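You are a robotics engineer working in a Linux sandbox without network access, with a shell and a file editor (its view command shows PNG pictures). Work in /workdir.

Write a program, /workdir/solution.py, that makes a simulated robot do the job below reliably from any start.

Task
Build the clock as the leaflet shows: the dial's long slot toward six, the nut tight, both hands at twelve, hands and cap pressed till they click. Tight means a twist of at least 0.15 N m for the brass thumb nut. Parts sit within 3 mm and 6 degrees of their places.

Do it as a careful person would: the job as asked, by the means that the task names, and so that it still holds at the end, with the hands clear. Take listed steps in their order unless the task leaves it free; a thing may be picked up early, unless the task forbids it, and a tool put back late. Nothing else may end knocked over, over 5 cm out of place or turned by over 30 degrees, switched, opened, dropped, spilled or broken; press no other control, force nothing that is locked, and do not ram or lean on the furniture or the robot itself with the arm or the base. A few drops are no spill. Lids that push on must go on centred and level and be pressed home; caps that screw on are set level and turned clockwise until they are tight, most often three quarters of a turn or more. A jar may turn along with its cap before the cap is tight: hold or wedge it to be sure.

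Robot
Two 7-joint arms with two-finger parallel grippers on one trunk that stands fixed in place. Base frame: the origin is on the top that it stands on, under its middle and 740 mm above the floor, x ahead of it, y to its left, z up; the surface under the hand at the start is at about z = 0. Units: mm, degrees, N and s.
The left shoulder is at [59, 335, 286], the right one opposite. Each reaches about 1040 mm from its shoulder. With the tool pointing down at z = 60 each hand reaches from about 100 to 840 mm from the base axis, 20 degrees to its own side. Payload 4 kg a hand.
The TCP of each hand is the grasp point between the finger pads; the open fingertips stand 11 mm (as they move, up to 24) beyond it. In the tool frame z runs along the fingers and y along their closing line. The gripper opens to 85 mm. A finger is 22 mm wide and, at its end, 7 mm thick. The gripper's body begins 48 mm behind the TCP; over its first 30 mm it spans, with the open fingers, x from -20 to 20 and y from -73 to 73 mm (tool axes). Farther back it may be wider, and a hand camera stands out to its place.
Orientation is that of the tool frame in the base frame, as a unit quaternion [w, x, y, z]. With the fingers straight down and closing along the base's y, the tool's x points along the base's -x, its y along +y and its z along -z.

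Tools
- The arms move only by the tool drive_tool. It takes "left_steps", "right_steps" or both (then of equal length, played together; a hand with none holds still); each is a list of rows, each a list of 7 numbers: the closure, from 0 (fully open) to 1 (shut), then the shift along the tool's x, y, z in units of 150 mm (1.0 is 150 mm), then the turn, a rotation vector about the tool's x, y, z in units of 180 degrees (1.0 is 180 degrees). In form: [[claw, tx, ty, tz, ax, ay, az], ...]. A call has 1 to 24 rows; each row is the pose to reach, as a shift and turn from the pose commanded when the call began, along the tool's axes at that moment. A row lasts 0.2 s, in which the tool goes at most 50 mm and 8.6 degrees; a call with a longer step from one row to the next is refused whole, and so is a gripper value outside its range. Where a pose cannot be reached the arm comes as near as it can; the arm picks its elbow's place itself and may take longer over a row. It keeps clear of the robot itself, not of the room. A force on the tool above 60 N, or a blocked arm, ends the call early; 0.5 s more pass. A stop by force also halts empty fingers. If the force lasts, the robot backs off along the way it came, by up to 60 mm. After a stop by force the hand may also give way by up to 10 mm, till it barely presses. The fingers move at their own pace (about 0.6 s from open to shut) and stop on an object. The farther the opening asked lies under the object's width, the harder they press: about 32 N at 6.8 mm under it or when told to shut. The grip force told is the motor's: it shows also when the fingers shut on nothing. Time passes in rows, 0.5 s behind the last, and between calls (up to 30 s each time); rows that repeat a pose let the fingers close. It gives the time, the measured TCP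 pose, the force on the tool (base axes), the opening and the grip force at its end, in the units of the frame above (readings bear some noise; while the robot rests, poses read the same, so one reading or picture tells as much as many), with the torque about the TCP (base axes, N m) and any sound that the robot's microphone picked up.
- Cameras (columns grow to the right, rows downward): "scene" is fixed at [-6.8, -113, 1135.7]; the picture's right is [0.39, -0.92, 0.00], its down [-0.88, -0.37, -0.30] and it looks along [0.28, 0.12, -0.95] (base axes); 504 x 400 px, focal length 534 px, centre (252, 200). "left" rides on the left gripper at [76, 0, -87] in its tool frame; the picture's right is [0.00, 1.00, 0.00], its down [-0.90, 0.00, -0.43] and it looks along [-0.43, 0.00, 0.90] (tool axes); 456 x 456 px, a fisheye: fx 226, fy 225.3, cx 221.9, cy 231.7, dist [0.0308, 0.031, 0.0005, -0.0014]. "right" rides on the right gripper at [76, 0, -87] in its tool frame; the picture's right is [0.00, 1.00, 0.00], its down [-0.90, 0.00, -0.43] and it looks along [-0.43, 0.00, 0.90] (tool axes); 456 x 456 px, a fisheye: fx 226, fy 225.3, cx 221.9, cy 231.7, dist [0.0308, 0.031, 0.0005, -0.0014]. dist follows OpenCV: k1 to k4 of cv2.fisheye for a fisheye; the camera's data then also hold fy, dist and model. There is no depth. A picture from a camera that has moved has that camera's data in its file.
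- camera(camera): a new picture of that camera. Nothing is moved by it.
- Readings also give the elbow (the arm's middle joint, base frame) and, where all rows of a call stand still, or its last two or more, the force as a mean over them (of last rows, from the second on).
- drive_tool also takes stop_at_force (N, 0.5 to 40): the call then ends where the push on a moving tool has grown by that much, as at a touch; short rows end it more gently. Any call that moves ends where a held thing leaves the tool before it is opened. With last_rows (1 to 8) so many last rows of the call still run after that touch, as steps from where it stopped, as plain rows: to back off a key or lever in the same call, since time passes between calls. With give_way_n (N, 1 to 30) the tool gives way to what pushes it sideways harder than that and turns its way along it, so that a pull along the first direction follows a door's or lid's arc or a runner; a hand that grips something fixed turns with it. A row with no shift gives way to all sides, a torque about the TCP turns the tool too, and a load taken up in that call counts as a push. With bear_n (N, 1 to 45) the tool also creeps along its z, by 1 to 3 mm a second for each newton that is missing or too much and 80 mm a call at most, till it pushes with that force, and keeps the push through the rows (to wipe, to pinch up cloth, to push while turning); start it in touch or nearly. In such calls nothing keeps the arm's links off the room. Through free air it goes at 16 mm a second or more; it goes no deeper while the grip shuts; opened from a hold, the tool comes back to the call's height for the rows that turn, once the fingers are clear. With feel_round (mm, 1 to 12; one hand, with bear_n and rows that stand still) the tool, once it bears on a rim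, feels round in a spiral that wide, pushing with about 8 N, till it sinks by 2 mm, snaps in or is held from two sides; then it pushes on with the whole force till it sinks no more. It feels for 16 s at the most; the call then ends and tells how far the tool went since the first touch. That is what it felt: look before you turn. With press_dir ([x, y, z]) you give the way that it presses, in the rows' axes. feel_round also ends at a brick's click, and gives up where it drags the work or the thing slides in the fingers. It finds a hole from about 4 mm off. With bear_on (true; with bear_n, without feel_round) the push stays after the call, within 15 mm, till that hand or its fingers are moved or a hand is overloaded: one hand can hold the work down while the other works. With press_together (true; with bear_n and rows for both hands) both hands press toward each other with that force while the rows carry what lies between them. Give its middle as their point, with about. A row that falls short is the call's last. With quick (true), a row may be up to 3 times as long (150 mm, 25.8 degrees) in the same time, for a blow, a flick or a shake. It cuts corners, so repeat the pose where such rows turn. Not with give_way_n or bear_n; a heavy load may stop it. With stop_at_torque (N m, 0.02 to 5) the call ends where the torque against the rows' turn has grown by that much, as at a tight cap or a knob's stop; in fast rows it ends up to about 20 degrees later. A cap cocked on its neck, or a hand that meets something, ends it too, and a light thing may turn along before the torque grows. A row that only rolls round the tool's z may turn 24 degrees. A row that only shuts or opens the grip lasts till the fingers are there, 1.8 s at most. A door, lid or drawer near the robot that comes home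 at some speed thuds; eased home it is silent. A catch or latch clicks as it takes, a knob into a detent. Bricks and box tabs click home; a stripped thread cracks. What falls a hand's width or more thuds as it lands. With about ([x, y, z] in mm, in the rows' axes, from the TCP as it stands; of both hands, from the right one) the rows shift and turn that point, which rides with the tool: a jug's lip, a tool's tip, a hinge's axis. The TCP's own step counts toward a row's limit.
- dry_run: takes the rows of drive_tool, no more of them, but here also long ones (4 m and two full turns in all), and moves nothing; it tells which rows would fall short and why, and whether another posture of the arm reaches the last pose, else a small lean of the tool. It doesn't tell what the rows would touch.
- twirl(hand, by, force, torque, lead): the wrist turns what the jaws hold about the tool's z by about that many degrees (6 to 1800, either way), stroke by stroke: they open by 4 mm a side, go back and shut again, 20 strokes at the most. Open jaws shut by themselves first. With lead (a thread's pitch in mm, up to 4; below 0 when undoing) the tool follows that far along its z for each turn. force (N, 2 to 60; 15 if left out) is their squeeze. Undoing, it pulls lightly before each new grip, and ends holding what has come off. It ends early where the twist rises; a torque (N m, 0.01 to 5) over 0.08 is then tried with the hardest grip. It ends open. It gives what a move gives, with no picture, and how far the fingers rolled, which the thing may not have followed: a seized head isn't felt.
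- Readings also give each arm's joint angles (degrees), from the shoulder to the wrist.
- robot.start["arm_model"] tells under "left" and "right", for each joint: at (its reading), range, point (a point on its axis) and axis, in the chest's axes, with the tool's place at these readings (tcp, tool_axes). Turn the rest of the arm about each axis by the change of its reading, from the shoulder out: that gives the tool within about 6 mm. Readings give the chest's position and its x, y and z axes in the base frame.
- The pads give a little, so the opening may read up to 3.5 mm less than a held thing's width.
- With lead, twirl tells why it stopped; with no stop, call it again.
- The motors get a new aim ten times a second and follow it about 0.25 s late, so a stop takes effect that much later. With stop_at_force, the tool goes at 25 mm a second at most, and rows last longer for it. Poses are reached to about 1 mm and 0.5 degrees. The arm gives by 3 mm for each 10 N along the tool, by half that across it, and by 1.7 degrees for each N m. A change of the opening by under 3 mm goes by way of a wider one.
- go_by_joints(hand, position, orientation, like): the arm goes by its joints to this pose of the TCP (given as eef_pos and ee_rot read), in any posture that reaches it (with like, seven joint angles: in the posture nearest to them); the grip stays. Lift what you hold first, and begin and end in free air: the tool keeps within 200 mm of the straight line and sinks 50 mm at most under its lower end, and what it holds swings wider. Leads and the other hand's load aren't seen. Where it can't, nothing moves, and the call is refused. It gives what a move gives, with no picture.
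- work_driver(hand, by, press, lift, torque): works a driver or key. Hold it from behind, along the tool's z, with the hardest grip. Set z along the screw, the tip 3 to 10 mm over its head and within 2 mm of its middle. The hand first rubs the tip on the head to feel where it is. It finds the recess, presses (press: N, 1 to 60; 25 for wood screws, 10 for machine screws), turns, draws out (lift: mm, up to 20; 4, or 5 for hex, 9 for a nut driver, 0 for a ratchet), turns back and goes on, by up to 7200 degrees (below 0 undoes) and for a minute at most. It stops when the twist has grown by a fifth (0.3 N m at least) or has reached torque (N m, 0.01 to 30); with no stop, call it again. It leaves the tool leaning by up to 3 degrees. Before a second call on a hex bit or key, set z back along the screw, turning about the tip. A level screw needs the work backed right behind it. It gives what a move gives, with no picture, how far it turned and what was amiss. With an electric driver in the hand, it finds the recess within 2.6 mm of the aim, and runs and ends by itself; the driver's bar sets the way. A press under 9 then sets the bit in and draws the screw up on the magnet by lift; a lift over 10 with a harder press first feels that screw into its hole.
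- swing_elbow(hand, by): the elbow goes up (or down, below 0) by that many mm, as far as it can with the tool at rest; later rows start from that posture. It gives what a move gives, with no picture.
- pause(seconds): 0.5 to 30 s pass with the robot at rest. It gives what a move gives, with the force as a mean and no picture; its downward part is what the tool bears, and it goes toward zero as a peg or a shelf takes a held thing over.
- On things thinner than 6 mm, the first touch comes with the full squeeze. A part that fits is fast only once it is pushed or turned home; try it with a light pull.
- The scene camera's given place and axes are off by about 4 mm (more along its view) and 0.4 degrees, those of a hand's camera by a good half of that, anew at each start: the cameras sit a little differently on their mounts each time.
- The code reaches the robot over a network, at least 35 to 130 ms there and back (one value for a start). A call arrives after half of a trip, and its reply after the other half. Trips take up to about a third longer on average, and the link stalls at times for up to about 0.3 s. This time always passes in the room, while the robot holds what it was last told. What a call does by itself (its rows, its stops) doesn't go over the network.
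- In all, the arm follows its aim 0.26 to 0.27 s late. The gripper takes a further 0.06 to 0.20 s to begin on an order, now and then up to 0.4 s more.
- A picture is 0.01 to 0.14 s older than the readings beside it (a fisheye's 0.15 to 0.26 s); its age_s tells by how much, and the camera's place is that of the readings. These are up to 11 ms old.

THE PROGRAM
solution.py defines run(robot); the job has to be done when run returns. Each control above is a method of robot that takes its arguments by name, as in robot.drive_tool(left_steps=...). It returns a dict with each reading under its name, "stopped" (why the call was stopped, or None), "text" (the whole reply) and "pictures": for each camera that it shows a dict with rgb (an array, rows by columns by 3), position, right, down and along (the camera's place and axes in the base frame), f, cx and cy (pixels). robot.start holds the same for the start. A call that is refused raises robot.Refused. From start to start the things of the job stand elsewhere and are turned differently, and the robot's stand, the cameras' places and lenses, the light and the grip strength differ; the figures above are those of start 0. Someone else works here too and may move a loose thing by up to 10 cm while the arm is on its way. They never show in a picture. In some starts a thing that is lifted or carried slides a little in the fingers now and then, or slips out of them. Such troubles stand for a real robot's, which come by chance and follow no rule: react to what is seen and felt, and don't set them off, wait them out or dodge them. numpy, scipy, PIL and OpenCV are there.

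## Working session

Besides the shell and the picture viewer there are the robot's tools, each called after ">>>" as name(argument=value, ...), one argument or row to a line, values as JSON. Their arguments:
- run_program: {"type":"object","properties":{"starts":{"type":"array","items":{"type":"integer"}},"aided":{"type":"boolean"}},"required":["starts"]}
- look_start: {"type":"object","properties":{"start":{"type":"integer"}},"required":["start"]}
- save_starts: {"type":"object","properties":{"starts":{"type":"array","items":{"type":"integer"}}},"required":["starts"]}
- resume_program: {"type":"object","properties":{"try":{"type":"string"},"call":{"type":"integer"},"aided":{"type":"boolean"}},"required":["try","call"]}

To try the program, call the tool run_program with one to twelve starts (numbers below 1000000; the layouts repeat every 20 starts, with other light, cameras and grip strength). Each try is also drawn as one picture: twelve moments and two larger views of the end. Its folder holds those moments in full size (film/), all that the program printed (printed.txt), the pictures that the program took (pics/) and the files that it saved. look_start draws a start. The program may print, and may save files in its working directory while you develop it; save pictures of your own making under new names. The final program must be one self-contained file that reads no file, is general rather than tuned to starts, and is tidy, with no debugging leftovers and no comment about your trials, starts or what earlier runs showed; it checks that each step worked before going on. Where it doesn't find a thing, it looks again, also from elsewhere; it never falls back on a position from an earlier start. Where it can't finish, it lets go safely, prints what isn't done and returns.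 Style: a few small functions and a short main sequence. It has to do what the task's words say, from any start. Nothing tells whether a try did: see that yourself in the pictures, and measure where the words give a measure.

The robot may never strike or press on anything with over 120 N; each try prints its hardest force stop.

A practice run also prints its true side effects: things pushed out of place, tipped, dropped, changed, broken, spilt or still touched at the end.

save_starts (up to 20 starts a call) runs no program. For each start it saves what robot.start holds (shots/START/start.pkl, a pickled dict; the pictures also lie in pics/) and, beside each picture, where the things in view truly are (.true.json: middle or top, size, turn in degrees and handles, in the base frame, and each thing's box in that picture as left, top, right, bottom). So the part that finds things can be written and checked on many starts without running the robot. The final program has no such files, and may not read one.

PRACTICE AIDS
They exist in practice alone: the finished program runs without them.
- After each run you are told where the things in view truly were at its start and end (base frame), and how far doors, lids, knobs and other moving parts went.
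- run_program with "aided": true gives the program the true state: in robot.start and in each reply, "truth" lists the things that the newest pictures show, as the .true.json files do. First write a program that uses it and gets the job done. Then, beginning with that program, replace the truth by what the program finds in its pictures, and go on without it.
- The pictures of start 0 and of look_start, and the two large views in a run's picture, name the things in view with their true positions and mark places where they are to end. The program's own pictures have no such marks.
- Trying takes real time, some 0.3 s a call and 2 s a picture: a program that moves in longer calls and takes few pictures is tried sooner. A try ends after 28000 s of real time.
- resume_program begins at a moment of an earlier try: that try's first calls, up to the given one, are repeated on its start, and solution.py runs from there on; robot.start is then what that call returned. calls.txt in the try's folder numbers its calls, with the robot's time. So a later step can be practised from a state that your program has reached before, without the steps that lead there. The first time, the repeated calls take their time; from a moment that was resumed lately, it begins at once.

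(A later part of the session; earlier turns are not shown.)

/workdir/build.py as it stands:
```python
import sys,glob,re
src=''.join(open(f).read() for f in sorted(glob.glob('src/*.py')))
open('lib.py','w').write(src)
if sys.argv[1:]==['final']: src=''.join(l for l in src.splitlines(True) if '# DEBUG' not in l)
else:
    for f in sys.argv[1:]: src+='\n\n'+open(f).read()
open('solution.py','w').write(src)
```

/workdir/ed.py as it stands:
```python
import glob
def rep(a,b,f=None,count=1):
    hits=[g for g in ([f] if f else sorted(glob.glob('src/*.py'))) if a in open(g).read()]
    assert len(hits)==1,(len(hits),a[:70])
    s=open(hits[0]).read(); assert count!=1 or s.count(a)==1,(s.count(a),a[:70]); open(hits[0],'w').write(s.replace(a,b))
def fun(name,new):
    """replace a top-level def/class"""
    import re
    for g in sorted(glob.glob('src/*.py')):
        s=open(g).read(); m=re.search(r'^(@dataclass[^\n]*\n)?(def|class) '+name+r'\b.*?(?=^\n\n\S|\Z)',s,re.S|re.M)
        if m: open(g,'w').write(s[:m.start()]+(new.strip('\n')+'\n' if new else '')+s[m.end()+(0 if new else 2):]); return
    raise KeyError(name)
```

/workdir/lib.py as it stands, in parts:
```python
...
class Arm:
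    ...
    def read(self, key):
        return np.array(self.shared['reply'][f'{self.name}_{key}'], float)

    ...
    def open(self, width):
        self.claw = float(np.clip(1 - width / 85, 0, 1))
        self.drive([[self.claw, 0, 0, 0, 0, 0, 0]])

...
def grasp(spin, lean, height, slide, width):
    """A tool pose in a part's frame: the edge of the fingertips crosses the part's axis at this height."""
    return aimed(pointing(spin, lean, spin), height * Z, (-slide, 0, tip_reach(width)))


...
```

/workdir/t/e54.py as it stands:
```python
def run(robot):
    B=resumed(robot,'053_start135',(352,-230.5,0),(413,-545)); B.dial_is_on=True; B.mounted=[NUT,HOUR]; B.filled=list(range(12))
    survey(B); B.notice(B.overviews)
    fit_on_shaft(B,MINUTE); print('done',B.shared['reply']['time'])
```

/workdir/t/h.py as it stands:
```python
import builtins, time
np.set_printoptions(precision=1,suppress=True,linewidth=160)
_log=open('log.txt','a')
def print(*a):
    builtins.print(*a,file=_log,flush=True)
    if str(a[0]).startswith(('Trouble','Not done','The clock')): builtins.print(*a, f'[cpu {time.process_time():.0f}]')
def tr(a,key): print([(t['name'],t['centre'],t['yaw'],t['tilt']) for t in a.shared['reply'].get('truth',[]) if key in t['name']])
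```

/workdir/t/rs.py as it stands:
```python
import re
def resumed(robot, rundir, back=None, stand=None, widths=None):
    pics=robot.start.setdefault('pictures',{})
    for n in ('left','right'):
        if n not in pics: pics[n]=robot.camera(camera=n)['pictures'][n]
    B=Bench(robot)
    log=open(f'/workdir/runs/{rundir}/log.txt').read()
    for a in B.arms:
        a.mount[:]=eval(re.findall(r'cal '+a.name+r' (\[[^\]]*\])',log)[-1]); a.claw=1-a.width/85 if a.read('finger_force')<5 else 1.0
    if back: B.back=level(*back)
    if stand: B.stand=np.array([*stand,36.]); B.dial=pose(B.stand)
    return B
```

```bash
cd /workdir; cat src/h_handle.py
```

```text
# ---------------------------------------------------------------- picking and setting down

SLACK = 11
AROUND = np.vstack([np.zeros(3), circle(1, 0, 6), circle(2, 0, 12), np.zeros(3), circle(1.4, 0, 7), circle(3, 0, 16)])


@dataclass
class Part:
    """A loose part as measured, the height of what it rests on, and the solids about it."""
    kind: Kind
    pose: np.ndarray
    floor: float
    solids: list


@dataclass
class Held:
    """A part in the fingers, its pose in the tool frame, and their opening when they took it."""
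    kind: Kind
    grip: np.ndarray
    width: float


def settled(bench, kind, views, at):
    """A measured pose made to agree with what the part rests on, and that thing's height."""
    lowest = apply(at, kind.points)[:, 2].min()
    floor = bench.floor(at[:3, 3]) or BOARD_TOP * (lowest > 5.5)
    foot = DIMPLE_FLOOR if kind in NUMERALS and floor == BOARD_TOP else floor
    if kind in NUMERALS and norm((apply(bench.back, SOCKETS) - at[:3, 3])[:, :2]).min() < 3:
        foot = SOCKET_FLOOR
    if tilt_of(at) < 1 and abs(lowest - foot) < 6:
        return refine(kind, views, shifted(at, (foot - at[2, 3]) * Z), rise=0.01)[0], floor
    if tilt_of(at) > 1 and not kind.has_blade:
        at = aimed(turned([bearing(at[:3, 2])], [tilt_of(at)], [0])[0], apply(at, kind.middle), kind.middle)
    return shifted(at, np.clip(floor - lowest, -2, 3) * Z), floor


def has_glint(views, at):
    """Whether a standing bead's upper end gleams, as its dome does and its flat foot doesn't."""
    disc = grid(*[np.arange(-6, 6.1, 0.5)] * 2, [18])
    points = apply(at, disc[norm(disc[:, :2]) < 5.6])
    whites = [sample(view.rgb, view.project(points)).min(-1) for view in views]
    return any(white.max() > min(np.median(white) + 15, 240) for white in whites)


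def which_way_round(bench, arm, kind, at, views):
    """A bead's or a clock hand's pose with its foot at the right end."""
    middle, flipped = apply(at, kind.middle), at @ kind.flip
    up, down = sorted((at, flipped), key=tilt_of)
    if kind.has_blade and tilt_of(up) < 20:
        views = two_looks(bench, arm, middle, across=at[:3, 0])
        up = up if up is at else refine(kind, views, level(*up[:2, 3], bearing(up[:3, 0]), up[2, 3]))[0]
        (_, upright), (down, inverted) = (refine(kind, views, guess, tipping=5) for guess in (up, down))
        print('   faces', round(upright, 2), round(inverted, 2), tilt_of(at).round(), [abs(90 - angle_between(v.origin - middle, at[:3, 0])).round() for v in views])  # DEBUG
        return down if inverted > upright + 0.02 else up
    if kind not in NUMERALS:
        return at
    if tilt_of(up) > 30:
        views = two_looks(bench, arm, middle, across=at[:3, 2])
        fits = [refine(kind, views, guess, tipping=10) for guess in (at, flipped)]
        print('   ends', [round(float(f[1]), 2) for f in fits], [abs(90 - angle_between(v.origin - middle, at[:3, 2])).round() for v in views])  # DEBUG
        return max(fits, key=lambda fit: fit[1])[0]
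    return up if has_glint(views, up) or has_glint(two_looks(bench, arm, middle, others=views), up) else down


def inspect(bench, kind, point):
    """Measures the part of this kind that lies about here; None if there is none."""
    arm = bench.take(nearest_arm(bench, point))
    if abs(arm.width - LOOKING_WIDTH) > 8:
        arm.open(LOOKING_WIDTH)
    views = two_looks(bench, arm, point)
    at = measure(kind, views, point)
    print('   saw', kind.name, arm.name, point.round(), None if at is None else (at[:3, 3].round(1), tilt_of(at).round()), [tuple(map(float, d)) for d in DEBUG[-4:] if len(d) == 3 and np.isscalar(d[0])]); DEBUG.clear()  # DEBUG
    bench.notice(views, point, 140)
    if at is None:
        bench.sightings = [s for s in bench.sightings if s.kind is not kind or norm(s.point - point) > 12]
        return None
    at, floor = settled(bench, kind, views, which_way_round(bench, arm, kind, at, views))
    middle = apply(at, kind.middle)
    bench.forget(middle)
    wood = [cell for half, step, inner in ((48, 4, kind.radius + 2), (108, 12, 52))
            for cell in boards(views, middle, half, step) if norm(cell[:2] - middle[:2]) > inner]
    return Part(kind, at, floor, bench.solids(middle) + wood)


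def strays(bench, kind):
    """The places on the dial that look most like this part."""
    arm, centre = bench.take(clock_arm(bench)), bench.back[:3, 3] + DIAL_TOP * Z + kind.middle
    views = two_looks(bench, arm, centre, 45)
    poses, scores = match(kind, views, centre, upright_attitudes(kind)[::2], 60, 0)
    return [Sighting(kind, apply(poses[scores.argmax()], kind.centre), views)]


def find_part(bench, kind):
    """Looks closely at the likeliest places of a part, and over the whole table again if it is at none."""
    def promise(sighting):
        on_clock = sighting.likeness > 0.5 and bench.floor(sighting.point) > 0
        return sighting.likeness + 0.3 * on_clock + 0.06 * bench.setbacks * CHANCE.random()

    for _ in range(3):
        for _ in range(5):
            best = max((s for s in bench.sightings if s.kind is kind and s.likeness > 0.38), key=promise, default=None)
            if best is None:
                break
            bench.sightings.remove(best)
            part = inspect(bench, kind, best.point)
            if part:
                return part
        survey(bench)
        bench.notice(bench.overviews)
        bench.sightings += strays(bench, kind)
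    raise Trouble(f'no {kind.name} is to be found')


def grasp(spin, lean, height, slide, width):
    """A tool pose in a part's frame: the edge of the fingertips crosses the part's axis at this height."""
    return aimed(pointing(spin, lean, spin), height * Z, (-slide, 0, tip_reach(width)))


def working_grasps(kind):
    """Grasps with which a part can be fitted: tool poses in its frame, their widths and their costs."""
    for spin, lean in itertools.product(range(0, 360, 15), [0] if kind is NUT else [0, 12, -12, 24, -24]):
        over_blade = kind.has_blade and abs(wrap(spin, 180)) > 20
        height = kind.tips + 1.3 * over_blade + 5 * np.sin(np.radians(abs(lean)))
        cost = abs(lean) / 4 + 3 * over_blade + kind.has_blade * abs(spin - 180) / 45
        yield grasp(spin, lean, height, 6 * np.sign(lean), 2 * kind.radius), 2 * kind.radius, cost


def righting_grasps(kind):
    """Grasps that serve to stand a part up."""
    for spin, lean, share, slide in itertools.product(range(0, 360, 15), (0, 15, -15, 25, -25, 35, -35, 45, -45, 55, -55),
                                                      (0.2, 0.35, 0.5), (-6, -3, 0, 3, 6)):
        if not kind.has_blade or abs(wrap(spin, 180)) < 20:
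            yield grasp(spin, lean, share * kind.height, slide, 2 * kind.radius), 2 * kind.radius, 6 * share + abs(slide) / 4
    if kind.has_blade:
        yield from side_grasps(kind)
        for way, lean in itertools.product((1, -1), (0, 40, 45, 55, 60)):
            corner = (-11 * way * (lean > 0), 0, tip_reach(2 * kind.radius))
            yield kind.flip @ aimed(pointing(90 - 90 * way, lean), Z - 3 * X, corner), 2 * kind.radius, 0


def side_grasps(kind):
    """Grasps of a part that lies on its side: by its two faces, and across its axis."""
    for spin, slide, depth in itertools.product(range(0, 360, 15), (-6, 0, 6), (3.5, 0, -2)[:1 + 2 * kind.has_blade]):
        options = [(pose(turn=spin * Z) @ pose(turn=side * X), kind.height) for side in (90, -90)]
        options += [(pointing(spin, lean, spin), 2 * kind.radius) for lean in (70, -70, 90, -90, 110, -110)] * (not kind.has_blade)
        for attitude, width in options:
            yield aimed(attitude, kind.middle, (slide, 0, tip_reach(width) - depth)), width, abs(slide) / 4 + depth / 4


def choose_grasps(bench, arm, part, grasps, seats, seat_costs):
    """For one arm, the cost of each grasp with which to bring a part to one of the seats."""
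    grasps, widths, costs = grasps
    tools, totals = part.pose @ grasps, np.full(len(costs), np.inf)
    usable = np.flatnonzero(np.isfinite(costs) & (arm.side * tools[:, 1, 3] > -360))
    if len(usable):
        reach = costs[usable] + effort(arm, from_above(tools[usable]))
        for i in usable[np.argsort(reach)][:min(np.isfinite(reach).sum(), 120)]:
            drops, seat = seats @ grasps[i], seats[0, :3, 3]
            drop_costs = seat_costs + crowding(drops, widths[i] + 6, bench.solids(seat), bench.floor(seat) - 1)
            best = np.argsort(drop_costs)[:48]
            totals[i] = costs[i] + (drop_costs[best] + effort(arm, from_above(drops[best]))).min()
    return totals


def pick(bench, part, grasps, seats, seat_costs):
    """Picks a part up so that it can be brought to one of the seats.

    Returns the arm that holds it, or None where no grasp serves.
    """
    grasps, widths, costs = map(np.array, zip(*grasps))
    tools = part.pose @ grasps
    costs = costs + lean_of(tools) / 15 + 10 * np.abs(tools[:, 2, 1]) + CHANCE.random(len(costs)) * 2 * bench.setbacks
    for width in set(widths):
        costs[widths == width] += crowding(tools[widths == width], width + SLACK, part.solids, part.floor)
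    totals = {arm: choose_grasps(bench, arm, part, (grasps, widths, costs), seats, seat_costs) for arm in bench.arms}
    least = {arm: (totals[arm] + effort(arm, from_above(tools))).min() + arm.is_parked + 2 * bench.setbacks * CHANCE.random()
             for arm in totals}
    arm = min(least, key=least.get)
    if not np.isfinite(least[arm]):
        return None
    i = go(bench.take(arm), from_above(tools), totals[arm], part.solids)
    print('   pick', arm.name, 'lean', lean_of(tools[i]).round(), 'yaw', bearing(-tools[i, :3, 0]).round(), 'cost', totals[arm][i].round(1))  # DEBUG
    take_hold(arm, part, tools[i], widths[i])
    arm.line(shifted(arm.aim, max(seats[0, 2, 3] + 32 - part.floor, 45) * Z), 10)
    check_hold(arm)
    return arm


def take_hold(arm, part, tool, width):
    """Comes straight down to a pose and shuts the fingers on a part that is this wide."""
    arm.open(width + SLACK)
    arm.line(shifted(tool, 22 * Z), 15, stop_at_force=5)
    if arm.line(tool, 2, stop_at_force=4) and arm.miss(tool) > 3:
        print('   miss', (arm.tool - tool)[:3, 3], arm.read('contact_force'))  # DEBUG
        raise Trouble(f'the fingers met something beside the {part.kind.name}')
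    arm.open(0)
    print('   width', arm.width, width)  # DEBUG
    if abs(arm.width - width) > 2:
        raise Trouble(f'the {part.kind.name} is not in the fingers')
    grip = inverse(arm.tool) @ part.pose
    grip[1, 3] -= apply(grip, part.kind.middle)[1]
    arm.held = Held(part.kind, grip, arm.width)


def check_hold(arm):
    if abs(arm.width - arm.held.width) > 2:
        raise Trouble(f'the {arm.held.kind.name} slipped in the fingers')


def let_go(arm, rise=45):
    arm.held = None
    arm.open(arm.width + 9)
    arm.line(shifted(arm.aim, rise * Z), 10)


def free_spots(bench, kind, point):
    """The two best places on the bare table, in both arms' reach, for a part from here; and the solids about."""
    spots = grid(np.arange(130, 480, 20), np.arange(-260, 261, 20), [0])
    spots = spots[np.all([np.abs(norm((spots - arm.shoulder)[:, :2]) - 490) < 200 for arm in bench.arms], 0)]
    solids = bench.solids() + boards(bench.overviews, np.array([300, 0, 0]), 340, 12)
    room = np.minimum(distance_to(solids, spots), distance_to(ROBOT_SOLIDS, spots + 100 * Z) - 70)
    way = norm(spots - point)
    luck = 8 * bench.setbacks * CHANCE.random(len(spots))
    return spots[np.argsort(way / 20 + 15 * (way < 40) + luck - np.minimum(room, 45 + kind.span))[:2]], solids


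def resting_places(bench, kind, at):
    """Poses at which to let go of a part so that it falls upright or at least gets nearer to that; and their costs."""
    axis, tilt = unit(np.cross(at[:3, 2] + 1e-3 * X, Z)), tilt_of(at)
    topples = np.degrees(np.arctan(2 * kind.radius / kind.height))
    tilts = {share * (topples - 12): 12 * share for share in (0, 0.4, 0.8) if share * topples <= tilt}
    tilts |= {90: 20} if tilt > 120 else {tilt: 30} if tilt > 20 else {}
    attitudes = [(pose(turn=(tilt - left) * axis) @ aimed(at, np.zeros(3)), cost) for left, cost in tilts.items()]
    if kind.has_blade and tilt > 120:
        attitudes = [(pose(turn=-pitch * Y), pitch - 66) for pitch in (66, 72, 76)] + [(kind.flip, 50)]
    spots, solids = free_spots(bench, kind, at[:3, 3])
    seats, costs = [], []
    for (attitude, cost), drop, spot in itertools.product(attitudes, (1.5, 4, 7, 11, 15), spots):
        poses = aimed(SPINS @ attitude, spot, kind.middle)
        seats.append(shifted(poses, (drop - apply(poses[0], kind.points)[:, 2].min()) * Z))
        room = distance_to(solids, apply(seats[-1], kind.points) * [1, 1, 0]).min(1)
        costs.append(cost * CHANCE.uniform(1, 1.2, len(poses)) + drop + np.maximum(20 - room, 0))
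    return np.concatenate(seats), np.concatenate(costs)


def set_down(bench, arm, seats, costs):
    """Puts the held part down at one of these poses, and notes it there."""
    kind, tools = arm.held.kind, seats @ inverse(arm.held.grip)
    costs = costs + lean_of(tools) / 15 + crowding(tools, arm.width + 6, bench.solids(), -0.7)
    i = go(arm, from_above(tools), costs, bench.solids())
    print('   down', arm.name, seats[i, :3, 3], 'tilt', tilt_of(seats[i]).round(), 'lean', lean_of(tools[i]).round())  # DEBUG
    arm.line(shifted(tools[i], 10 * Z), 15, stop_at_force=5)
    arm.line(tools[i], 1, stop_at_force=3)
    arm.held = None
    arm.open(arm.width + (14 if abs(tools[i, 2, 1]) < 0.3 else 6))
    arm.line(arm.aim @ pose(-40 * Z), 5)
    arm.line(shifted(arm.aim, 25 * Z), 10)
    bench.expect(kind, apply(seats[i], kind.centre))


def drag_clear(bench, part):
    """Sets the shut fingertips on a part that has no room for a grasp, and draws it to where there is more."""
    kind, top = part.kind, apply(part.pose, part.kind.middle)
    steps = circle(36, 0, 24)
    room = distance_to(part.solids, top + np.linspace(0.2, 1, 5)[:, None, None] * steps).clip(max=40).sum(0)
    step = steps[np.argmax(room + 10 * bench.setbacks * CHANCE.random(len(steps)))]
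    top[2] = apply(part.pose, kind.pieces[0])[:, 2].max()
    tools = np.concatenate([aimed(ATTITUDES, top + aside * unit(step), (0, 0, tip_reach(0))) for aside in (0, 4)])
    routes = np.stack([shifted(tools, 45 * Z), tools, shifted(tools, step)], 1)
    costs = lean_of(tools) / 4 + crowding(routes[:, 1:], 0, part.solids, part.floor).sum(1)
    arm = bench.take(min(bench.arms, key=lambda arm: (costs + effort(arm, routes)).min()))
    arm.open(0)
    tool = tools[go(arm, routes, costs, part.solids)]
    arm.line(shifted(tool, 12 * Z), 10, stop_at_force=4)
    arm.line(shifted(tool, -2 * Z), 1, stop_at_force=2.5)
    arm.line(shifted(arm.aim, -1.2 * Z))
    print('   drag', arm.name, step.round(), lean_of(tool).round(), (arm.tool - tool)[:3, 3], arm.read('contact_force'))  # DEBUG
    arm.line(shifted(arm.aim, step), 3, stop_at_force=12)
    print('   dragged', arm.read('contact_force'))  # DEBUG
    arm.line(shifted(arm.aim, 45 * Z), 10)
    bench.expect(kind, apply(part.pose, kind.centre) + step / 2)


def fetch(bench, kind, seats):
    """Gets a part into a hand that can bring it to one of these poses on the back; returns that arm.

    A part that lies badly is first drawn clear, or stood up on the bare table.
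    """
    for _ in range(5):
        part = find_part(bench, kind)
        arm = tilt_of(part.pose) < 20 and pick(bench, part, working_grasps(kind), bench.back @ seats, 0)
        if arm:
            return arm
        places = resting_places(bench, kind, part.pose)
        arm = pick(bench, part, righting_grasps(kind), *places) or pick(bench, part, side_grasps(kind), *places)
        if arm:
            set_down(bench, arm, *places)
        else:
            drag_clear(bench, part)
    raise Trouble(f'the {kind.name} does not come to lie well for a grasp')


def line_up(bench, arm, seats, hover):
    """Holds a part over its seat and measures both in one picture; returns the tool pose that seats it."""
    held = arm.held
    for _ in range(3):
        tools, seat = bench.back @ seats @ inverse(held.grip), apply(bench.back, seats[0, :3, 3])
        off_centre = norm((apply(tools, CAMERA[None])[:, 0] - bench.back[:3, 3])[:, :2])
        costs = off_centre / 40 + crowding(shifted(tools, 4 * Z), arm.width + 9, bench.solids(seat), bench.floor(seat))
        i = go(arm, from_above(tools, hover), costs, bench.solids())
        check_hold(arm)
        view = arm.look()
        if see_back(bench, [view]):
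            seen, share = measure_held(held.kind, view, held.grip)
            print('   held', held.kind.name, seen[:3, 3] - held.grip[:3, 3], turn_of(seen @ inverse(held.grip)), round(share, 2))  # DEBUG
            if share > 0.48 and abs(apply(seen, held.kind.middle)[1]) < 2.3:
                held.grip = seen
            return bench.back @ seats[i] @ inverse(held.grip)
        find_back(bench, arm)
    raise Trouble('the back is not to be seen')


def lower(goals, offsets, force, slack):
    """Lowers a held part to these poses of the hands, with one offset after another where it is stopped.

    Returns the offset with which it came within `slack` of the goal, or None.
    """
    def short():
        return np.mean([arm.tool[2, 3] - goal[2, 3] for arm, goal in goals.items()])

    height = short()
    for offset in offsets:
        move({arm: shifted(goal, offset + height * Z) for arm, goal in goals.items()}, 4)
        move({arm: shifted(goal, offset) for arm, goal in goals.items()}, force / 6, stop_at_force=force)
        print('   lower', offset[:2], round(short(), 1), *[(a.tool[:2, 3] - goals[a][:2, 3], a.read('contact_force')) for a in goals])  # DEBUG
        if short() < slack:
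            return offset
        height = short() + 2
        move({arm: shifted(goal, offset + height * Z) for arm, goal in goals.items()}, 3)
    return None
```

View /workdir/runs/055_start135/film.png

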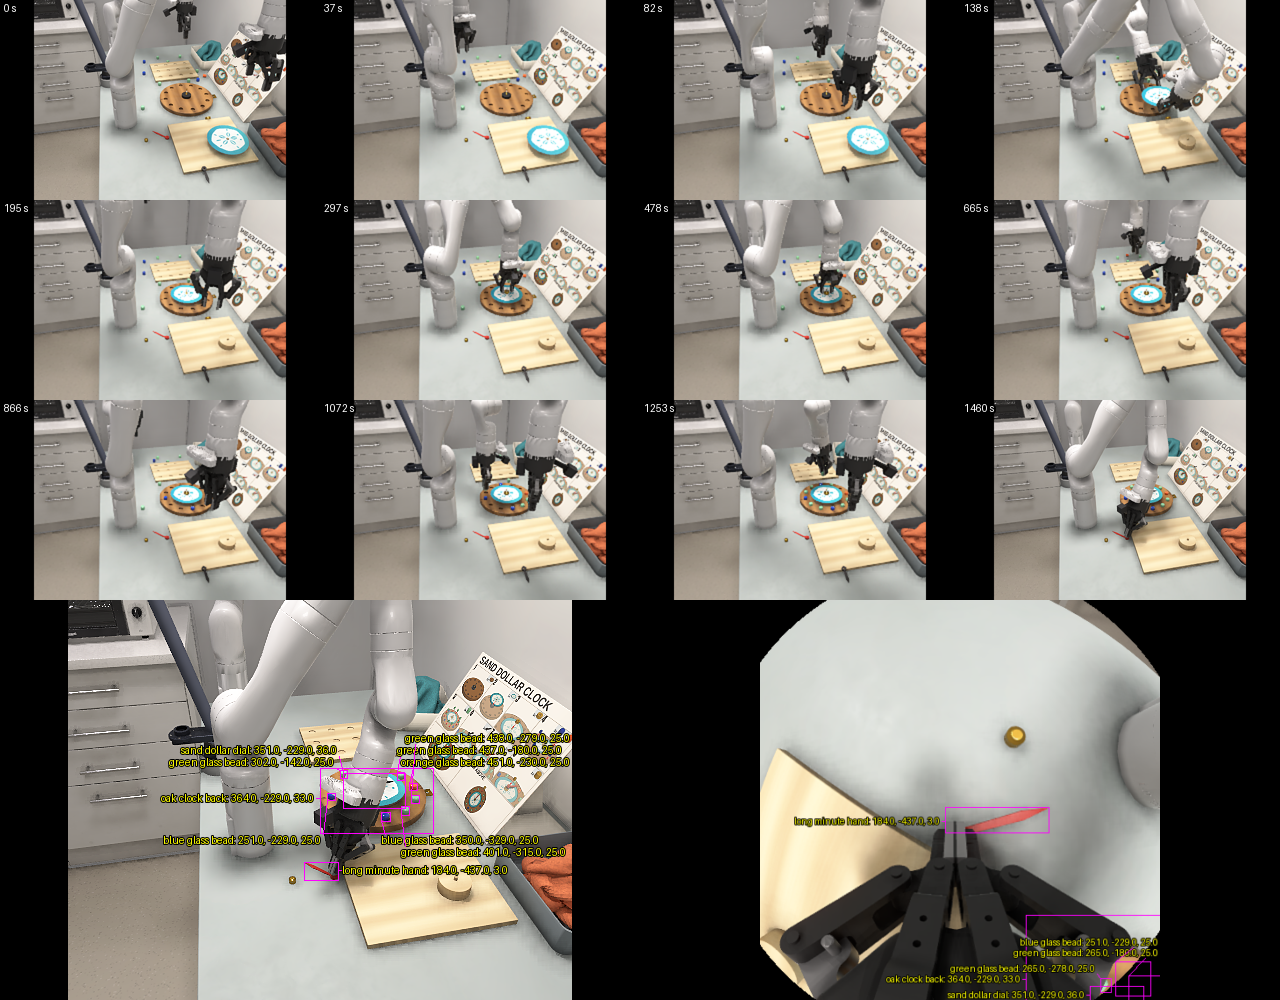

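```bash
cd /workdir; cat src/i_steps.py src/j_main.py; ls runs/055_start135/pics | head -30; tail -12 runs/055_start135/calls.txt | cut -c1-200
```

```text
# ---------------------------------------------------------------- the dial

CRADLE_WIDTH, STEEP = 66, 25
STAND_TOP, THREAD_TOP = 36.0, 47.0


def cradle(side, lean, gap=0.0):
    """The pose, from the dial's foot, of an open hand that takes its rim from one side.

    Leaning fingers reach under the dial and bear it on their edges; upright ones pinch a dial that lies flat.
    """
    touch, tip = heading(side) * (np.sqrt(DIAL_RADIUS ** 2 - CRADLE_WIDTH ** 2 / 4) + gap), tip_reach(CRADLE_WIDTH)
    if lean > 0:
        return aimed(pointing(side, lean, side), touch, (11, 0, tip - 7 - 2 * (lean > STEEP)))
    return aimed(pointing(side + 180), touch, (-11, 0, tip + 0.8))


@dataclass
class Cradle:
    """Both hands about the dial: each one's side and lean, and how far they stand off its rim."""
    hands: dict
    gap: float = 0.0

    def poses(self, at, more=0.0):
        return {arm: at @ cradle(side, lean, self.gap + more) for arm, (side, lean) in self.hands.items()}

    @property
    def is_loose(self):
        """Whether the fingers lean so far that the dial just rests on them; a squeeze would make it ride up."""
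        return any(lean > STEEP for _, lean in self.hands.values())

    @property
    def squeeze(self):
        left, right = self.hands
        return (left.read('contact_force') - right.read('contact_force')) @ unit(left.tool[:3, 3] - right.tool[:3, 3])

    @property
    def hang(self):
        """How far the fingers reach under the dial."""
        tips = hand_spheres(CRADLE_WIDTH)[:, :3]
        return -min(apply(tool, tips)[:, 2].min() for tool in self.poses(np.eye(4)).values())


def dial_stops(bench, start, turn):
    """The poses through which the cradle goes, from above the dial's stand down to the back."""
    end = level(*bench.back[:2, 3], turn)
    return np.array([shifted(start, 60 * Z), start, shifted(end, 90 * Z), shifted(end, 40 * Z)])


def choose_cradle(bench, start, wanted, views):
    """The best way to hold the dial, and by how much to turn it on the way."""
    options = grid(range(0, 205, 5), (0, 15, 22, 30, 37))
    skew, steep = np.abs(options[:, None, 0] - options[:, 0]), options[:, 1] > STEEP
    pairs = np.where((skew <= 20) & (steep[:, None] == steep), skew / 3, np.inf)
    solids = [s for s in bench.solids() if s[4] != DIAL_RADIUS + 2] + boards(views, start[:3, 3], 112, 8)
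    sides = [options, options + (180, 0)]
    poses = [np.array([cradle(*option, 5) for option in side]) for side in sides]
    costs = np.where(options[:, 1], options[:, 1] / 5, 12) + np.abs(options[:, 0] - 105) / 30
    costs = [costs + crowding(start @ hand, CRADLE_WIDTH, solids, 0) + CHANCE.random(len(options)) * bench.setbacks
             for hand in poses]
    turns = np.array([np.clip(wanted, -30, 30), 0, -20, 20, -40, 40, -60, 60, -80, 80])
    totals = []
    for turn in turns:
        left, right = (effort(arm, dial_stops(bench, start, turn) @ hand[:, None]) + cost
                       for arm, hand, cost in zip(bench.arms, poses, costs))
        totals.append(left[:, None] + right + pairs + abs(turn) / 8 + 3 * (turn != wanted))
    if not np.isfinite(np.min(totals)):
        raise Trouble('the hands have no room beside the dial')
    k, *picks = np.unravel_index(np.argmin(totals), np.shape(totals))
    return Cradle({arm: side[i] for arm, side, i in zip(bench.arms, sides, picks)}), turns[k]


def see_dial(bench, arm, near):
    """The pose of the dial that lies about here, or None; and the two pictures taken of it."""
    views = two_looks(bench, arm, near, 45)
    return measure_dial(views, near), views


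def is_on_shaft(bench, dial):
    return dial is not None and norm(dial[:3, 3] - bench.back[:3, 3] - HUB_TOP * Z) < 4


def resting_pose(bench, dial):
    """The dial's pose without its turn about its axis, and at the height of what it lies flat on."""
    at = pose(dial[:3, 3], unit(np.cross(Z, dial[:3, 2])) * tilt_of(dial))
    floors = np.array([0, BOARD_TOP, BACK_TOP, STAND_TOP]) - at[2, 3]
    return shifted(at, min(floors, key=abs) * Z * (tilt_of(at) < 1 and np.abs(floors).min() < 3))


def close_cradle(bench, hands, start, turn):
    """Brings both hands down beside the dial and together till they bear on its rim."""
    for arm in bench.arms[::-1]:
        arm.open(CRADLE_WIDTH)
        route = [hands.poses(stop, 35 * (k == 0))[arm] for k, stop in enumerate(dial_stops(bench, start, turn))]
        go(arm, [route], 0, bench.solids())
    move(hands.poses(start @ pose(20 * Z), 8), 15, stop_at_force=6)
    move(hands.poses(start, 8), 2, stop_at_force=4)
    if any(arm.miss(goal) > 3 for arm, goal in hands.poses(start, 8).items()):
        raise Trouble('the fingers met something beside the dial')
    for hands.gap in np.arange(1.5, -8, -0.7):
        move(hands.poses(start), 4)
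        print('   closing', round(hands.gap, 1), round(hands.squeeze, 1), *[a.read('contact_force') for a in hands.hands])  # DEBUG
        if hands.squeeze > 11 or (hands.is_loose and hands.gap < -2.5):
            return
    move(hands.poses(start, 22), 1)
    raise Trouble('the dial is not between the hands')


def carry_dial(hands, start, end):
    """Takes the cradle slowly to another pose, in short stages after each of which its squeeze is corrected."""
    change = inverse(start) @ end
    shift, turn = change[:3, 3], turn_of(change)
    for share in np.linspace(0, 1, 2 + int(max(norm(turn) / 6, norm(shift) / 60)))[1:]:
        move(hands.poses(start @ pose(shift * share, turn * share)), 4)
        print('   squeeze', round(hands.squeeze, 1))  # DEBUG
        if hands.is_loose:
            continue
        if hands.squeeze < 3:
            raise Trouble('the dial slipped from the hands')
        hands.gap += np.clip((hands.squeeze - 12) / 8, -0.5, 0.5)


def line_up_dial(bench, hands, at, grip):
    """Holds the dial over the shaft and measures both; returns the cradle's pose that centres it."""
    for _ in range(4):
        above = level(*bench.back[:2, 3], bearing(at[:3, 0]), SHAFT_TOP + 10)
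        carry_dial(hands, at, shifted(above, 10 * Z))
        carry_dial(hands, above, above)
        views = [arm.look() for arm in bench.arms]
        held, share = fit_pose(views, dial_outline, above @ grip, (5, 5, 1, 1, 1, 5), reaches=(6, 4, 2, 1.5))
        print('   held dial', held[:3, 3] - above[:3, 3], turn_of(held), round(share, 2))  # DEBUG
        for view in views:
            view.blank(view.free, apply(held, DISC * 1.02))
        if see_back(bench, views):
            error = wrap(bearing(bench.back[:3, 0]) - bearing(held[:3, 0]))
            centre = bench.back[:3, 3] + above[:3, 3] - held[:3, 3]
            return level(*centre[:2], bearing(above[:3, 0]) + error * (abs(error) < 8))
        at = shifted(above, 50 * Z)
        carry_dial(hands, above, at)
        found = sight_back([arm.look() for arm in bench.arms], [])
        if found is not None:
            bench.back = found @ level(0, 0, 30 * np.round(bearing((inverse(found) @ bench.back)[:3, 0]) / 30))
    raise Trouble('the back is not to be seen under the dial')


def fit_dial(bench):
    """Lifts the dial from its stand with both hands and lets it down over the shaft."""
    if bench.setbacks:
        find_dial(bench)
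    dial, views = see_dial(bench, bench.take(nearest_arm(bench, bench.dial[:3, 3])), bench.dial[:3, 3])
    if dial is None:
        raise Trouble('the dial is not where it was')
    bench.dial, bench.dial_is_on = dial, is_on_shaft(bench, dial)
    if bench.dial_is_on:
        return
    start = resting_pose(bench, dial)
    bench.notice(views, start[:3, 3], 160)
    hands, turn = choose_cradle(bench, start, wrap(bearing(bench.back[:3, 0]) - bearing(dial[:3, 0])), views)
    print('   cradle', list(hands.hands.values()), turn)  # DEBUG
    close_cradle(bench, hands, start, turn)
    way = [start, shifted(start, 45 * Z), level(*start[:2, 3], 0, 90), level(*bench.back[:2, 3], turn, 90)]
    for here, there in itertools.pairwise(way):
        carry_dial(hands, here, there)
    seat = line_up_dial(bench, hands, way[-1], aimed(inverse(start) @ dial, np.zeros(3)))
    move(hands.poses(shifted(seat, (SHAFT_TOP + 4) * Z)), 4)
    offset = lower(hands.poses(shifted(seat, (THREAD_TOP - 3) * Z)), 1.2 * AROUND, 4, 1)
    if offset is not None:
        seat = shifted(seat, offset + max(HUB_TOP, BACK_TOP + hands.hang + 1) * Z)
        move(hands.poses(seat), 1, stop_at_force=4)
    seat = bench.arms[0].aim @ inverse(hands.poses(np.eye(4))[bench.arms[0]])
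    move(hands.poses(seat, 2.5), 1)
    open_both(bench)
    move(hands.poses(shifted(seat, 3 * Z), 12), 3)
    move(hands.poses(shifted(seat, 80 * Z), 35), 20)
    arm = bench.take(clock_arm(bench))
    find_back(bench, arm)
    dial_error(bench, arm)
    bench.dial_is_on = True


def open_both(bench):
    for arm in bench.arms:
        arm.claw = 0.0
    drive({arm: [[0] * 7] for arm in bench.arms})


def dial_error(bench, arm):
    """By how much the dial on the shaft has to turn to have its long slot toward six."""
    dial, views = see_dial(bench, arm, bench.back[:3, 3] + HUB_TOP * Z)
    if not see_back(bench, views):
        find_back(bench, arm)
        dial, views = see_dial(bench, arm, bench.back[:3, 3] + HUB_TOP * Z)
        see_back(bench, views)
    if not is_on_shaft(bench, dial):
        raise Trouble('the dial is not on the shaft')
    return wrap(bearing(bench.back[:3, 0]) - bearing(dial[:3, 0]))


def spin_dial(bench, arm, by):
    """Turns the dial on the shaft with two fingertips."""
    arm.open(CRADLE_WIDTH)
    face = bench.back[:3, 3] + DIAL_TOP * Z
    tools = aimed(SPINS @ pointing(0), face, (0, 0, tip_reach(CRADLE_WIDTH)))
    routes = np.stack([shifted(tools, 40 * Z), tools @ pose(turn=-by / 2 * Z), tools @ pose(turn=-by * Z)], 1)
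    tool = tools[go(arm, routes, 0, bench.solids())]
    arm.line(shifted(tool, 4 * Z), 10, stop_at_force=5)
    arm.line(shifted(tool, -4 * Z), 0.5, stop_at_force=3)
    arm.line(shifted(arm.aim, -1.7 * Z))
    print('   spin', round(by, 1), arm.tool[2, 3] - tool[2, 3], arm.read('contact_force'))  # DEBUG
    arm.line(arm.aim @ pose(turn=-by * Z))
    print('   spun', arm.read('contact_force'), arm.read('ft_torque'))  # DEBUG
    arm.line(shifted(arm.aim, 40 * Z), 10)


def set_dial(bench):
    """Turns the dial till its long slot points to six."""
    arm = bench.take(clock_arm(bench))
    for _ in range(8):
        error = dial_error(bench, arm)
        if abs(error) < 2:
            return
        spin_dial(bench, arm, np.clip(error + np.sign(error), -80, 80))
    raise Trouble('the dial does not turn to its place')


# ---------------------------------------------------------------- nut, beads, hands and cap

NUT_START, PITCH, TIGHT = 45.5, 1.25, 0.17
MEETS = {HOUR: 54.5, MINUTE: 66.3, CAP: 66.3}
HOME = {NUT: DIAL_TOP, HOUR: 47.9, MINUTE: 54.3, CAP: 61.0}


def see_on_shaft(bench, arm, kind):
    """The pose, in the back's frame, of this part on the shaft; None if it isn't there."""
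    foot = (HOME[kind] + 3) * Z
    for _ in range(3):
        views = two_looks(bench, arm, bench.back[:3, 3] + foot + kind.middle, 10)
        if see_back(bench, views):
            attitudes = bench.back @ upright_attitudes(kind)
            poses, scores = match(kind, views, apply(bench.back, foot + kind.centre), attitudes, 14 if kind.has_blade else 3)
            at, share = refine(kind, views, poses[scores.argmax()])
            at = inverse(bench.back) @ at
            print('   on shaft', kind.name, at[:3, 3], bearing(at[:3, 0]).round(1), round(share, 2), round(float(scores.max()), 2))  # DEBUG
            return at if share > 0.4 and scores.max() > 0.4 and norm(at[:2, 3]) < 3 and at[2, 3] > HOME[kind] - 5 else None
        find_back(bench, arm)
    raise Trouble('the back is not to be seen')


def reach_on_shaft(bench, arm, kind, at, spins):
    """Brings the open fingers down about a part on the shaft."""
    arm.open(2 * kind.radius + SLACK)
    tools = bench.back @ pose(at[2, 3] * Z) @ spins @ grasp(bearing(at[:3, 0]), 0, kind.tips + 1, 0, 2 * kind.radius)
    arm.line(tools[go(arm, from_above(tools), 0, bench.solids())], 2, stop_at_force=4)


@contextmanager
def back_held(bench, arm):
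    """Keeps the back from turning, with the edge of a shut hand's fingertips wedged into an empty socket."""
    centre, sockets = bench.back[:3, 3], apply(bench.back, SOCKETS + SOCKET_FLOOR * Z)
    tools = np.array([aimed(pointing(side + 90 + 90 * way, lean, side), socket, (11 * way, 0, tip_reach(0)))
                      for socket in sockets for side in bearing(socket - centre) + np.arange(-30, 31, 15)
                      for way in (1, -1) for lean in (35, 42, 50)])
    other_hand = [solid(centre, 200, radius=118, bottom=125), solid(centre, 420, radius=90, bottom=90)]
    costs = lean_of(tools) / 10 + crowding(shifted(tools, 8 * Z), 0, bench.solids() + other_hand, BACK_TOP)
    costs += CHANCE.random(len(tools)) * 2 * bench.setbacks - arm.side * (tools[:, 1, 3] - centre[1]) / 15
    bench.take(arm).open(0)
    tool = tools[go(arm, from_above(tools), costs, bench.solids())]
    try:
        arm.line(shifted(tool, 10 * Z), 8, stop_at_force=4)
        arm.line(shifted(tool, -4 * Z), 1, stop_at_force=4)
        print('   hold', arm.name, (tool[:3, 3] - centre), lean_of(tool).round(), (arm.tool - tool)[:3, 3], arm.read('contact_force'))  # DEBUG
        if abs(arm.tool[2, 3] - tool[2, 3]) > 3:
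            raise Trouble('the fingertips are not in a socket')
        press(bench, arm, tool[2, 3] - 12, 15)
        yield
    finally:
        arm.line(shifted(arm.aim, 60 * Z), 8)


def stroke(arm, way):
    """One hard stroke on the nut, clockwise or back; returns the twist with which it resisted."""
    start, twists = arm.aim, []
    arm.open(0)
    while len(twists) < 8 and max(twists, default=0) < 3 * TIGHT:
        arm.roll(6 * way)
        twists.append(way * arm.read('ft_torque')[2])
    print('   stroke', ' '.join(f'{t:.2f}' for t in twists), round(arm.width, 1), arm.other.read('contact_force'))  # DEBUG
    if arm.width < 2 * NUT.radius - 4:
        raise Trouble('the nut is not in the fingers')
    arm.open(2 * NUT.radius + 8)
    arm.line(start)
    return np.mean(sorted(twists)[-2:])


def wring(bench, arm, way):
    """Turns the seated nut hard while the other hand holds the back; tells whether it resisted as a tight one does."""
    with back_held(bench, arm.other):
        reach_on_shaft(bench, arm, NUT, pose((DIAL_TOP - 0.5) * Z), SPINS)
        arm.roll(-24 * way)
        twists = [stroke(arm, way) for _ in range(4)]
        let_go(arm, 60)
    bench.take(arm)
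    return max(twists[1:]) > TIGHT


def screw(arm, turns):
    """Runs the nut down by whole turns; tells whether it came to its seat."""
    for _ in range(turns):
        reply = arm.call('twirl', hand=arm.name, by=360, force=15, torque=0.2, lead=PITCH)
        arm.aim, arm.claw = arm.tool, 1 - arm.width / 85
        print('   twirl', arm.tool[:3, 3], arm.read('ft_torque'), reply['stopped'])  # DEBUG
        if reply['stopped']:
            break
    let_go(arm)
    return 'torque' in str(reply['stopped'])


def start_nut(bench):
    """Sets the nut on the thread and gives it a first turn."""
    if not (bench.setbacks and see_on_shaft(bench, bench.take(clock_arm(bench)), NUT) is not None):
        seats = shifted(SPINS, NUT_START * Z)
        arm = fetch(bench, NUT, seats)
        tool = line_up(bench, arm, seats, 32)
        arm.line(shifted(tool, 24 * Z), 5)
        if lower({arm: shifted(tool, -0.5 * Z)}, AROUND, 4, 2) is None:
            raise Trouble('the nut does not go over the shaft')
        arm.held = None
        arm.open(arm.width + 7)
        arm.line(aimed(pointing(bearing(-tool[:3, 0])), bench.back[:3, 3] + arm.aim[2, 3] * Z))
        screw(arm, 1)
        if see_on_shaft(bench, arm, NUT) is None:
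            raise Trouble('the nut is not on the shaft')
    bench.mounted.append(NUT)


def tighten_nut(bench):
    """Screws the nut down and tightens it; where the dial has turned with it, loosens it and begins again."""
    arm = bench.take(clock_arm(bench))
    seated = tight = False
    for _ in range(10):
        nut = see_on_shaft(bench, arm, NUT)
        if nut is None:
            raise Trouble('the nut is not on the shaft')
        if not seated or nut[2, 3] > DIAL_TOP + 2:
            reach_on_shaft(bench, arm, NUT, nut, SPINS)
            seated = screw(arm, int(max(nut[2, 3] - DIAL_TOP, 0) / PITCH) + 2)
        elif abs(dial_error(bench, arm)) > 4:
            wring(bench, arm, -1)
            set_dial(bench)
            seated = tight = False
        elif tight:
            return
        else:
            tight = wring(bench, arm, 1)
    raise Trouble('the nut does not come tight')


def shows_seated(bench, view, hour):
    """Whether a picture shows this hour's bead upright in its socket."""
    kind, socket = NUMERALS[hour], bench.back @ pose(SOCKETS[hour])
    seat = shifted(socket, SOCKET_FLOOR * Z)
    _, scores = match(kind, [view], apply(seat, kind.centre), seat[None], 3, 0)
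    at, share = fit_pose([view], lambda *seen: silhouette([SEATED_BEAD], *seen, kind.mix), socket,
                         (3, 3, 0.01, 0.01, 0.01, 0.01), reaches=(3, 2, 1.5, 1.5))
    print('   socket', hour, (at - socket)[:2, 3], round(float(scores[0]), 2), round(share, 2))  # DEBUG
    return scores[0] > 0.55 and share > 0.66 and norm((at - socket)[:2, 3]) < 1.8


def is_in_socket(bench, arm, hour, lead, *views):
    """Whether the pictures that show this hour's bead seated outnumber the others by a lead; takes more as needed."""
    views, votes = list(views), 0
    for k in range(5):
        if len(views) == k:
            views.append(look_at(arm, apply(bench.back, SOCKETS[hour] + BACK_TOP * Z), bench.solids(), others=views))
        if not see_back(bench, views[-1:]):
            find_back(bench, arm)
            continue
        votes += 1 if shows_seated(bench, views[-1], hour) else -1
        if not -2 < votes < lead:
            break
    return votes > 0


def fit_bead(bench, hour):
    kind = NUMERALS[hour]
    if bench.setbacks and is_in_socket(bench, bench.take(clock_arm(bench)), hour, 2):
        return bench.filled.append(hour)
    seats = shifted(SPINS, SOCKETS[hour] + SOCKET_FLOOR * Z)
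    arm = fetch(bench, kind, seats)
    tool = line_up(bench, arm, seats, 30)
    arm.line(shifted(tool, 10 * Z), 4, stop_at_force=6)
    offset = lower({arm: tool}, 1.2 * AROUND[:7], 8, 2.3)
    if offset is None:
        raise Trouble(f'the {kind.name} does not go into its socket')
    let_go(arm, 40)
    if not is_in_socket(bench, arm, hour, 1 + offset.any(), arm.look()):
        raise Trouble(f'the {kind.name} is not in its socket')
    bench.filled.append(hour)


def press(bench, arm, lowest, hardest):
    """Pushes down in small steps till a part clicks, the tool is this low or the push this hard."""
    while not bench.clicked and arm.aim[2, 3] > lowest and arm.read('contact_force')[2] < hardest:
        if arm.line(shifted(arm.aim, -0.7 * Z)):
            break
        print('    press', round(arm.tool[2, 3] - lowest, 1), arm.read('contact_force'))  # DEBUG


def thread_on(bench, kind):
    """Puts a hand or the cap over the end of its shaft and pushes it down."""
    seats = shifted(SPINS[:1 if kind.has_blade else None], HOME[kind] * Z)
    arm = fetch(bench, kind, seats)
    bench.shared['sounds'] = ''
    tool = line_up(bench, arm, seats, 78 - HOME[kind])
    arm.line(shifted(tool, (SHAFT_TOP + 3 - HOME[kind]) * Z), 5)
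    depth = min(MEETS[kind] - HOME[kind] - 2.3, 4)
    if lower({arm: shifted(tool, (MEETS[kind] - HOME[kind] - depth) * Z)}, 0.8 * AROUND, 2.5, depth - 1.8) is None:
        raise Trouble(f'the {kind.name} does not go over its shaft')
    press(bench, arm, tool[2, 3] - 6, 14)
    let_go(arm)


def press_home(bench, arm, kind, at):
    """Presses a part on the shaft down with the fingertips, one on each side of the pin."""
    arm.open(7)
    top = bench.back[:3, 3] + (HOME[kind] + kind.height) * Z
    tools = aimed(SPINS @ pointing(0), top, (0, 0, tip_reach(7)))
    tool = tools[go(arm, from_above(tools), 0, bench.solids())]
    arm.line(shifted(tool, (max(at[2, 3] - HOME[kind], 0) + 4) * Z), 3, stop_at_force=4)
    press(bench, arm, tool[2, 3] - 10, 16)
    arm.line(shifted(arm.aim, 45 * Z), 10)


def grip_on_shaft(bench, arm, kind, at):
    reach_on_shaft(bench, arm, kind, at, turned([-15, 0, 15, 165, 180, 195], [0], [0]) if kind.has_blade else SPINS)
    arm.open(0)


def turn_hand(bench, arm, kind, at):
    """Turns a clock hand on its shaft to twelve."""
    grip_on_shaft(bench, arm, kind, at)
    arm.line(arm.aim @ pose(turn=bearing(at[:3, 0]) * Z))
    let_go(arm)


def take_off(bench, arm, kind, at):
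    """Draws a part off the shaft and keeps it in the fingers."""
    grip_on_shaft(bench, arm, kind, at)
    arm.held = Held(kind, inverse(arm.tool) @ bench.back @ at, arm.width)
    arm.line(shifted(arm.aim, 40 * Z), 2)


def fit_on_shaft(bench, kind):
    """Fits a clock hand or the cap, and mends its angle and its seat till both are right."""
    if not bench.setbacks:
        bench.shared['sounds'] = ''
    if not bench.setbacks or see_on_shaft(bench, bench.take(clock_arm(bench)), kind) is None:
        thread_on(bench, kind)
    arm, presses = bench.take(clock_arm(bench)), 0
    for _ in range(7):
        at = see_on_shaft(bench, arm, kind)
        if at is None:
            raise Trouble(f'the {kind.name} is not on the shaft')
        if abs(bearing(at[:3, 0])) > 3:
            turn_hand(bench, arm, kind, at)
        elif bench.clicked:
            return bench.mounted.append(kind)
        elif presses < 2:
            press_home(bench, arm, kind, at)
            presses += 1
        else:
            take_off(bench, arm, kind, at)
            break
    raise Trouble(f'the {kind.name} does not click home at twelve')


# ---------------------------------------------------------------- the whole job

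def free_hands(bench):
    """Lifts the hands off the work and puts down what they still hold."""
    for arm in bench.arms:
        if arm.held is None or arm.width < 2:
            arm.held = None
            arm.open(max(arm.width + 6, 20))
    move({arm: shifted(arm.aim, np.clip(130 - arm.aim[2, 3], 0, 70) * Z) for arm in bench.arms}, 8)
    for arm in bench.arms:
        if arm.held:
            set_down(bench, bench.take(arm), *resting_places(bench, arm.held.kind, arm.tool @ arm.held.grip))


def persist(bench, step, *arguments):
    """Does a step; after trouble, frees the hands, looks over the table and begins it anew."""
    for bench.setbacks in range(7):
        try:
            if bench.setbacks:
                free_hands(bench)
            if bench.setbacks and bench.sightings:
                survey(bench)
                bench.notice(bench.overviews)
            step(bench, *arguments)
            return True
        except (Trouble, bench.arms[0].robot.Refused, ValueError, cv2.error) as trouble:
            print(f'Trouble: {trouble}.')
    return False


def stand_clear(bench):
    free_hands(bench)
    for arm in bench.arms:
        park(arm, bench.solids())


STEPS = [('finding the parts', get_bearings),
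         ('the dial on the shaft', fit_dial),
         ('the long slot toward six', set_dial),
         ('the nut on the thread', start_nut),
         ('the nut tight', tighten_nut),
         *[(f'the {NUMERALS[hour].name} at {hour or 12}', fit_bead, hour) for hour in (0, 3, 6, 9, 1, 2, 4, 5, 7, 8, 10, 11)],
         *[(f'the {kind.name}', fit_on_shaft, kind) for kind in (HOUR, MINUTE, CAP)]]


def run(robot):
    bench = Bench(robot)
    left = list(STEPS)
    while left and persist(bench, *left[0][1:]):
        print('== done', left[0][0], bench.shared['reply']['time'])  # DEBUG
        left.pop(0)
    persist(bench, stand_clear)
    print('Not done: ' + ', '.join(step[0] for step in left) + '.' if left else 'The clock is built.')
757_right.json
757_right.png
758_left.json
758_left.png
762_left.json
762_left.png
764_left.json
764_left.png
766_left.json
766_left.png
768_left.json
768_left.png
772_right.json
772_right.png
774_right.json
774_right.png
776_right.json
776_right.png
778_right.json
778_right.png
780_right.json
780_right.png
782_right.json
782_right.png
784_right.json
784_right.png
786_right.json
786_right.png
722 1435.7 s drive_tool
723 1435.7 s camera
724 1445.9 s drive_tool
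725 1445.9 s camera
726 1449.3 s go_by_joints
727 1449.3 s camera
728 1451.7 s go_by_joints
729 1453.7 s go_by_joints
730 1455.0 s drive_tool
731 1456.5 s drive_tool
732 1459.4 s drive_tool
733 1460.4 s drive_tool
```

```bash
cd /workdir; cat > /tmp/e.py <<'EOF'
exec(open('ed.py').read())
rep("""        yield grasp(spin, lean, height, 6 * np.sign(lean), 2 * kind.radius), 2 * kind.radius, cost
""","""        if not over_blade or abs(lean) < 20:
            yield grasp(spin, lean, height, 6 * np.sign(lean), 2 * kind.radius), 2 * kind.radius, cost
""")
EOF
python3 -c "exec(open('/tmp/e.py').read())"; python3 build.py t/h.py t/rs.py t/e54.py
```

```text
(no output)
```

>>> resume_program(
  try="053_start135",
  call=698,
)

```text
start 135: the program crashed; ended at 1578 s after 84 calls; force stops 0; side effects: none; picture: runs/056_start135/film.png
truly, at the start (base frame, mm): oak clock back middle [364.0, -230.0, 33.0], turned -90.0 degrees; orange glass bead middle [513.0, -40.0, 9.0], turned 64.0 degrees; green glass bead middle [445.0, 227.0, 10.0], turned -81.0 degrees; green glass bead middle [254.0, -74.0, 10.0], turned -102.0 degrees; blue glass bead middle [190.0, 54.0, 10.0], turned -18.0 degrees; green glass bead middle [303.0, 236.0, 10.0], turned 166.0 degrees; green glass bead middle [412.0, -72.0, 10.0], turned 140.0 degrees; blue glass bead middle [463.0, -73.0, 10.0], turned 72.0 degrees; green glass bead middle [52.0, 93.0, 10.0], turned 59.0 degrees; green glass bead middle [490.0, 20.0, 10.0], turned -148.0 degrees; blue glass bead middle [212.0, 197.0, 10.0], turned -13.0 degrees; green glass bead middle [352.0, 165.0, 10.0], turned -31.0 degrees; green glass bead middle [139.0, -259.0, 10.0], turned 82.0 degrees; sand dollar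 dial middle [413.0, -545.0, 38.0], turned -90.0 degrees; brass thumb nut middle [400.0, -389.0, 12.0], turned -172.0 degrees; short hour hand middle [293.0, -656.0, 10.0], turned -178.0 degrees
truly, at the end (base frame, mm): oak clock back middle [364.0, -229.0, 33.0], turned -90.0 degrees; orange glass bead middle [451.0, -230.0, 25.0], turned 137.0 degrees; green glass bead middle [265.0, -278.0, 25.0], turned -50.0 degrees; green glass bead middle [301.0, -315.0, 25.0], turned 108.0 degrees; blue glass bead middle [350.0, -329.0, 25.0], turned 12.0 degrees; green glass bead middle [265.0, -180.0, 25.0], turned -29.0 degrees; green glass bead middle [302.0, -142.0, 25.0], turned 155.0 degrees; blue glass bead middle [251.0, -229.0, 25.0], turned 57.0 degrees; green glass bead middle [401.0, -315.0, 25.0], turned 74.0 degrees; green glass bead middle [402.0, -143.0, 25.0], turned -89.0 degrees; blue glass bead middle [352.0, -129.0, 25.0], turned -87.0 degrees; green glass bead middle [437.0, -180.0, 25.0], turned -92.0 degrees; green glass bead middle [438.0, -279.0, 25.0], turned 141.0 degrees; sand dollar dial middle [351.0, -229.0, 36.0], turned -90.0 degrees; brass thumb nut middle [351.0, -229.0, 42.0], turned -180.0 degrees; short hour hand middle [372.0, -230.0, 51.0], turned -91.0 degrees
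Traceback (most recent call last):
  File "solution.py", line 2158, in run
    fit_on_shaft(B,MINUTE); print('done',B.shared['reply']['time'])
    ~~~~~~~~~~~~^^^^^^^^^^
  File "solution.py", line 2058, in fit_on_shaft
    thread_on(bench, kind)
    ~~~~~~~~~^^^^^^^^^^^^^
  File "solution.py", line 2014, in thread_on
    tool = line_up(bench, arm, seats, 78 - HOME[kind])
  File "solution.py", line 1569, in line_up
    check_hold(arm)
    ~~~~~~~~~~^^^^^
  File "solution.py", line 1465, in check_hold
    raise Trouble(f'the {arm.held.kind.name} slipped in the fingers')
<run_path>.Trouble: the minute hand slipped in the fingers
```

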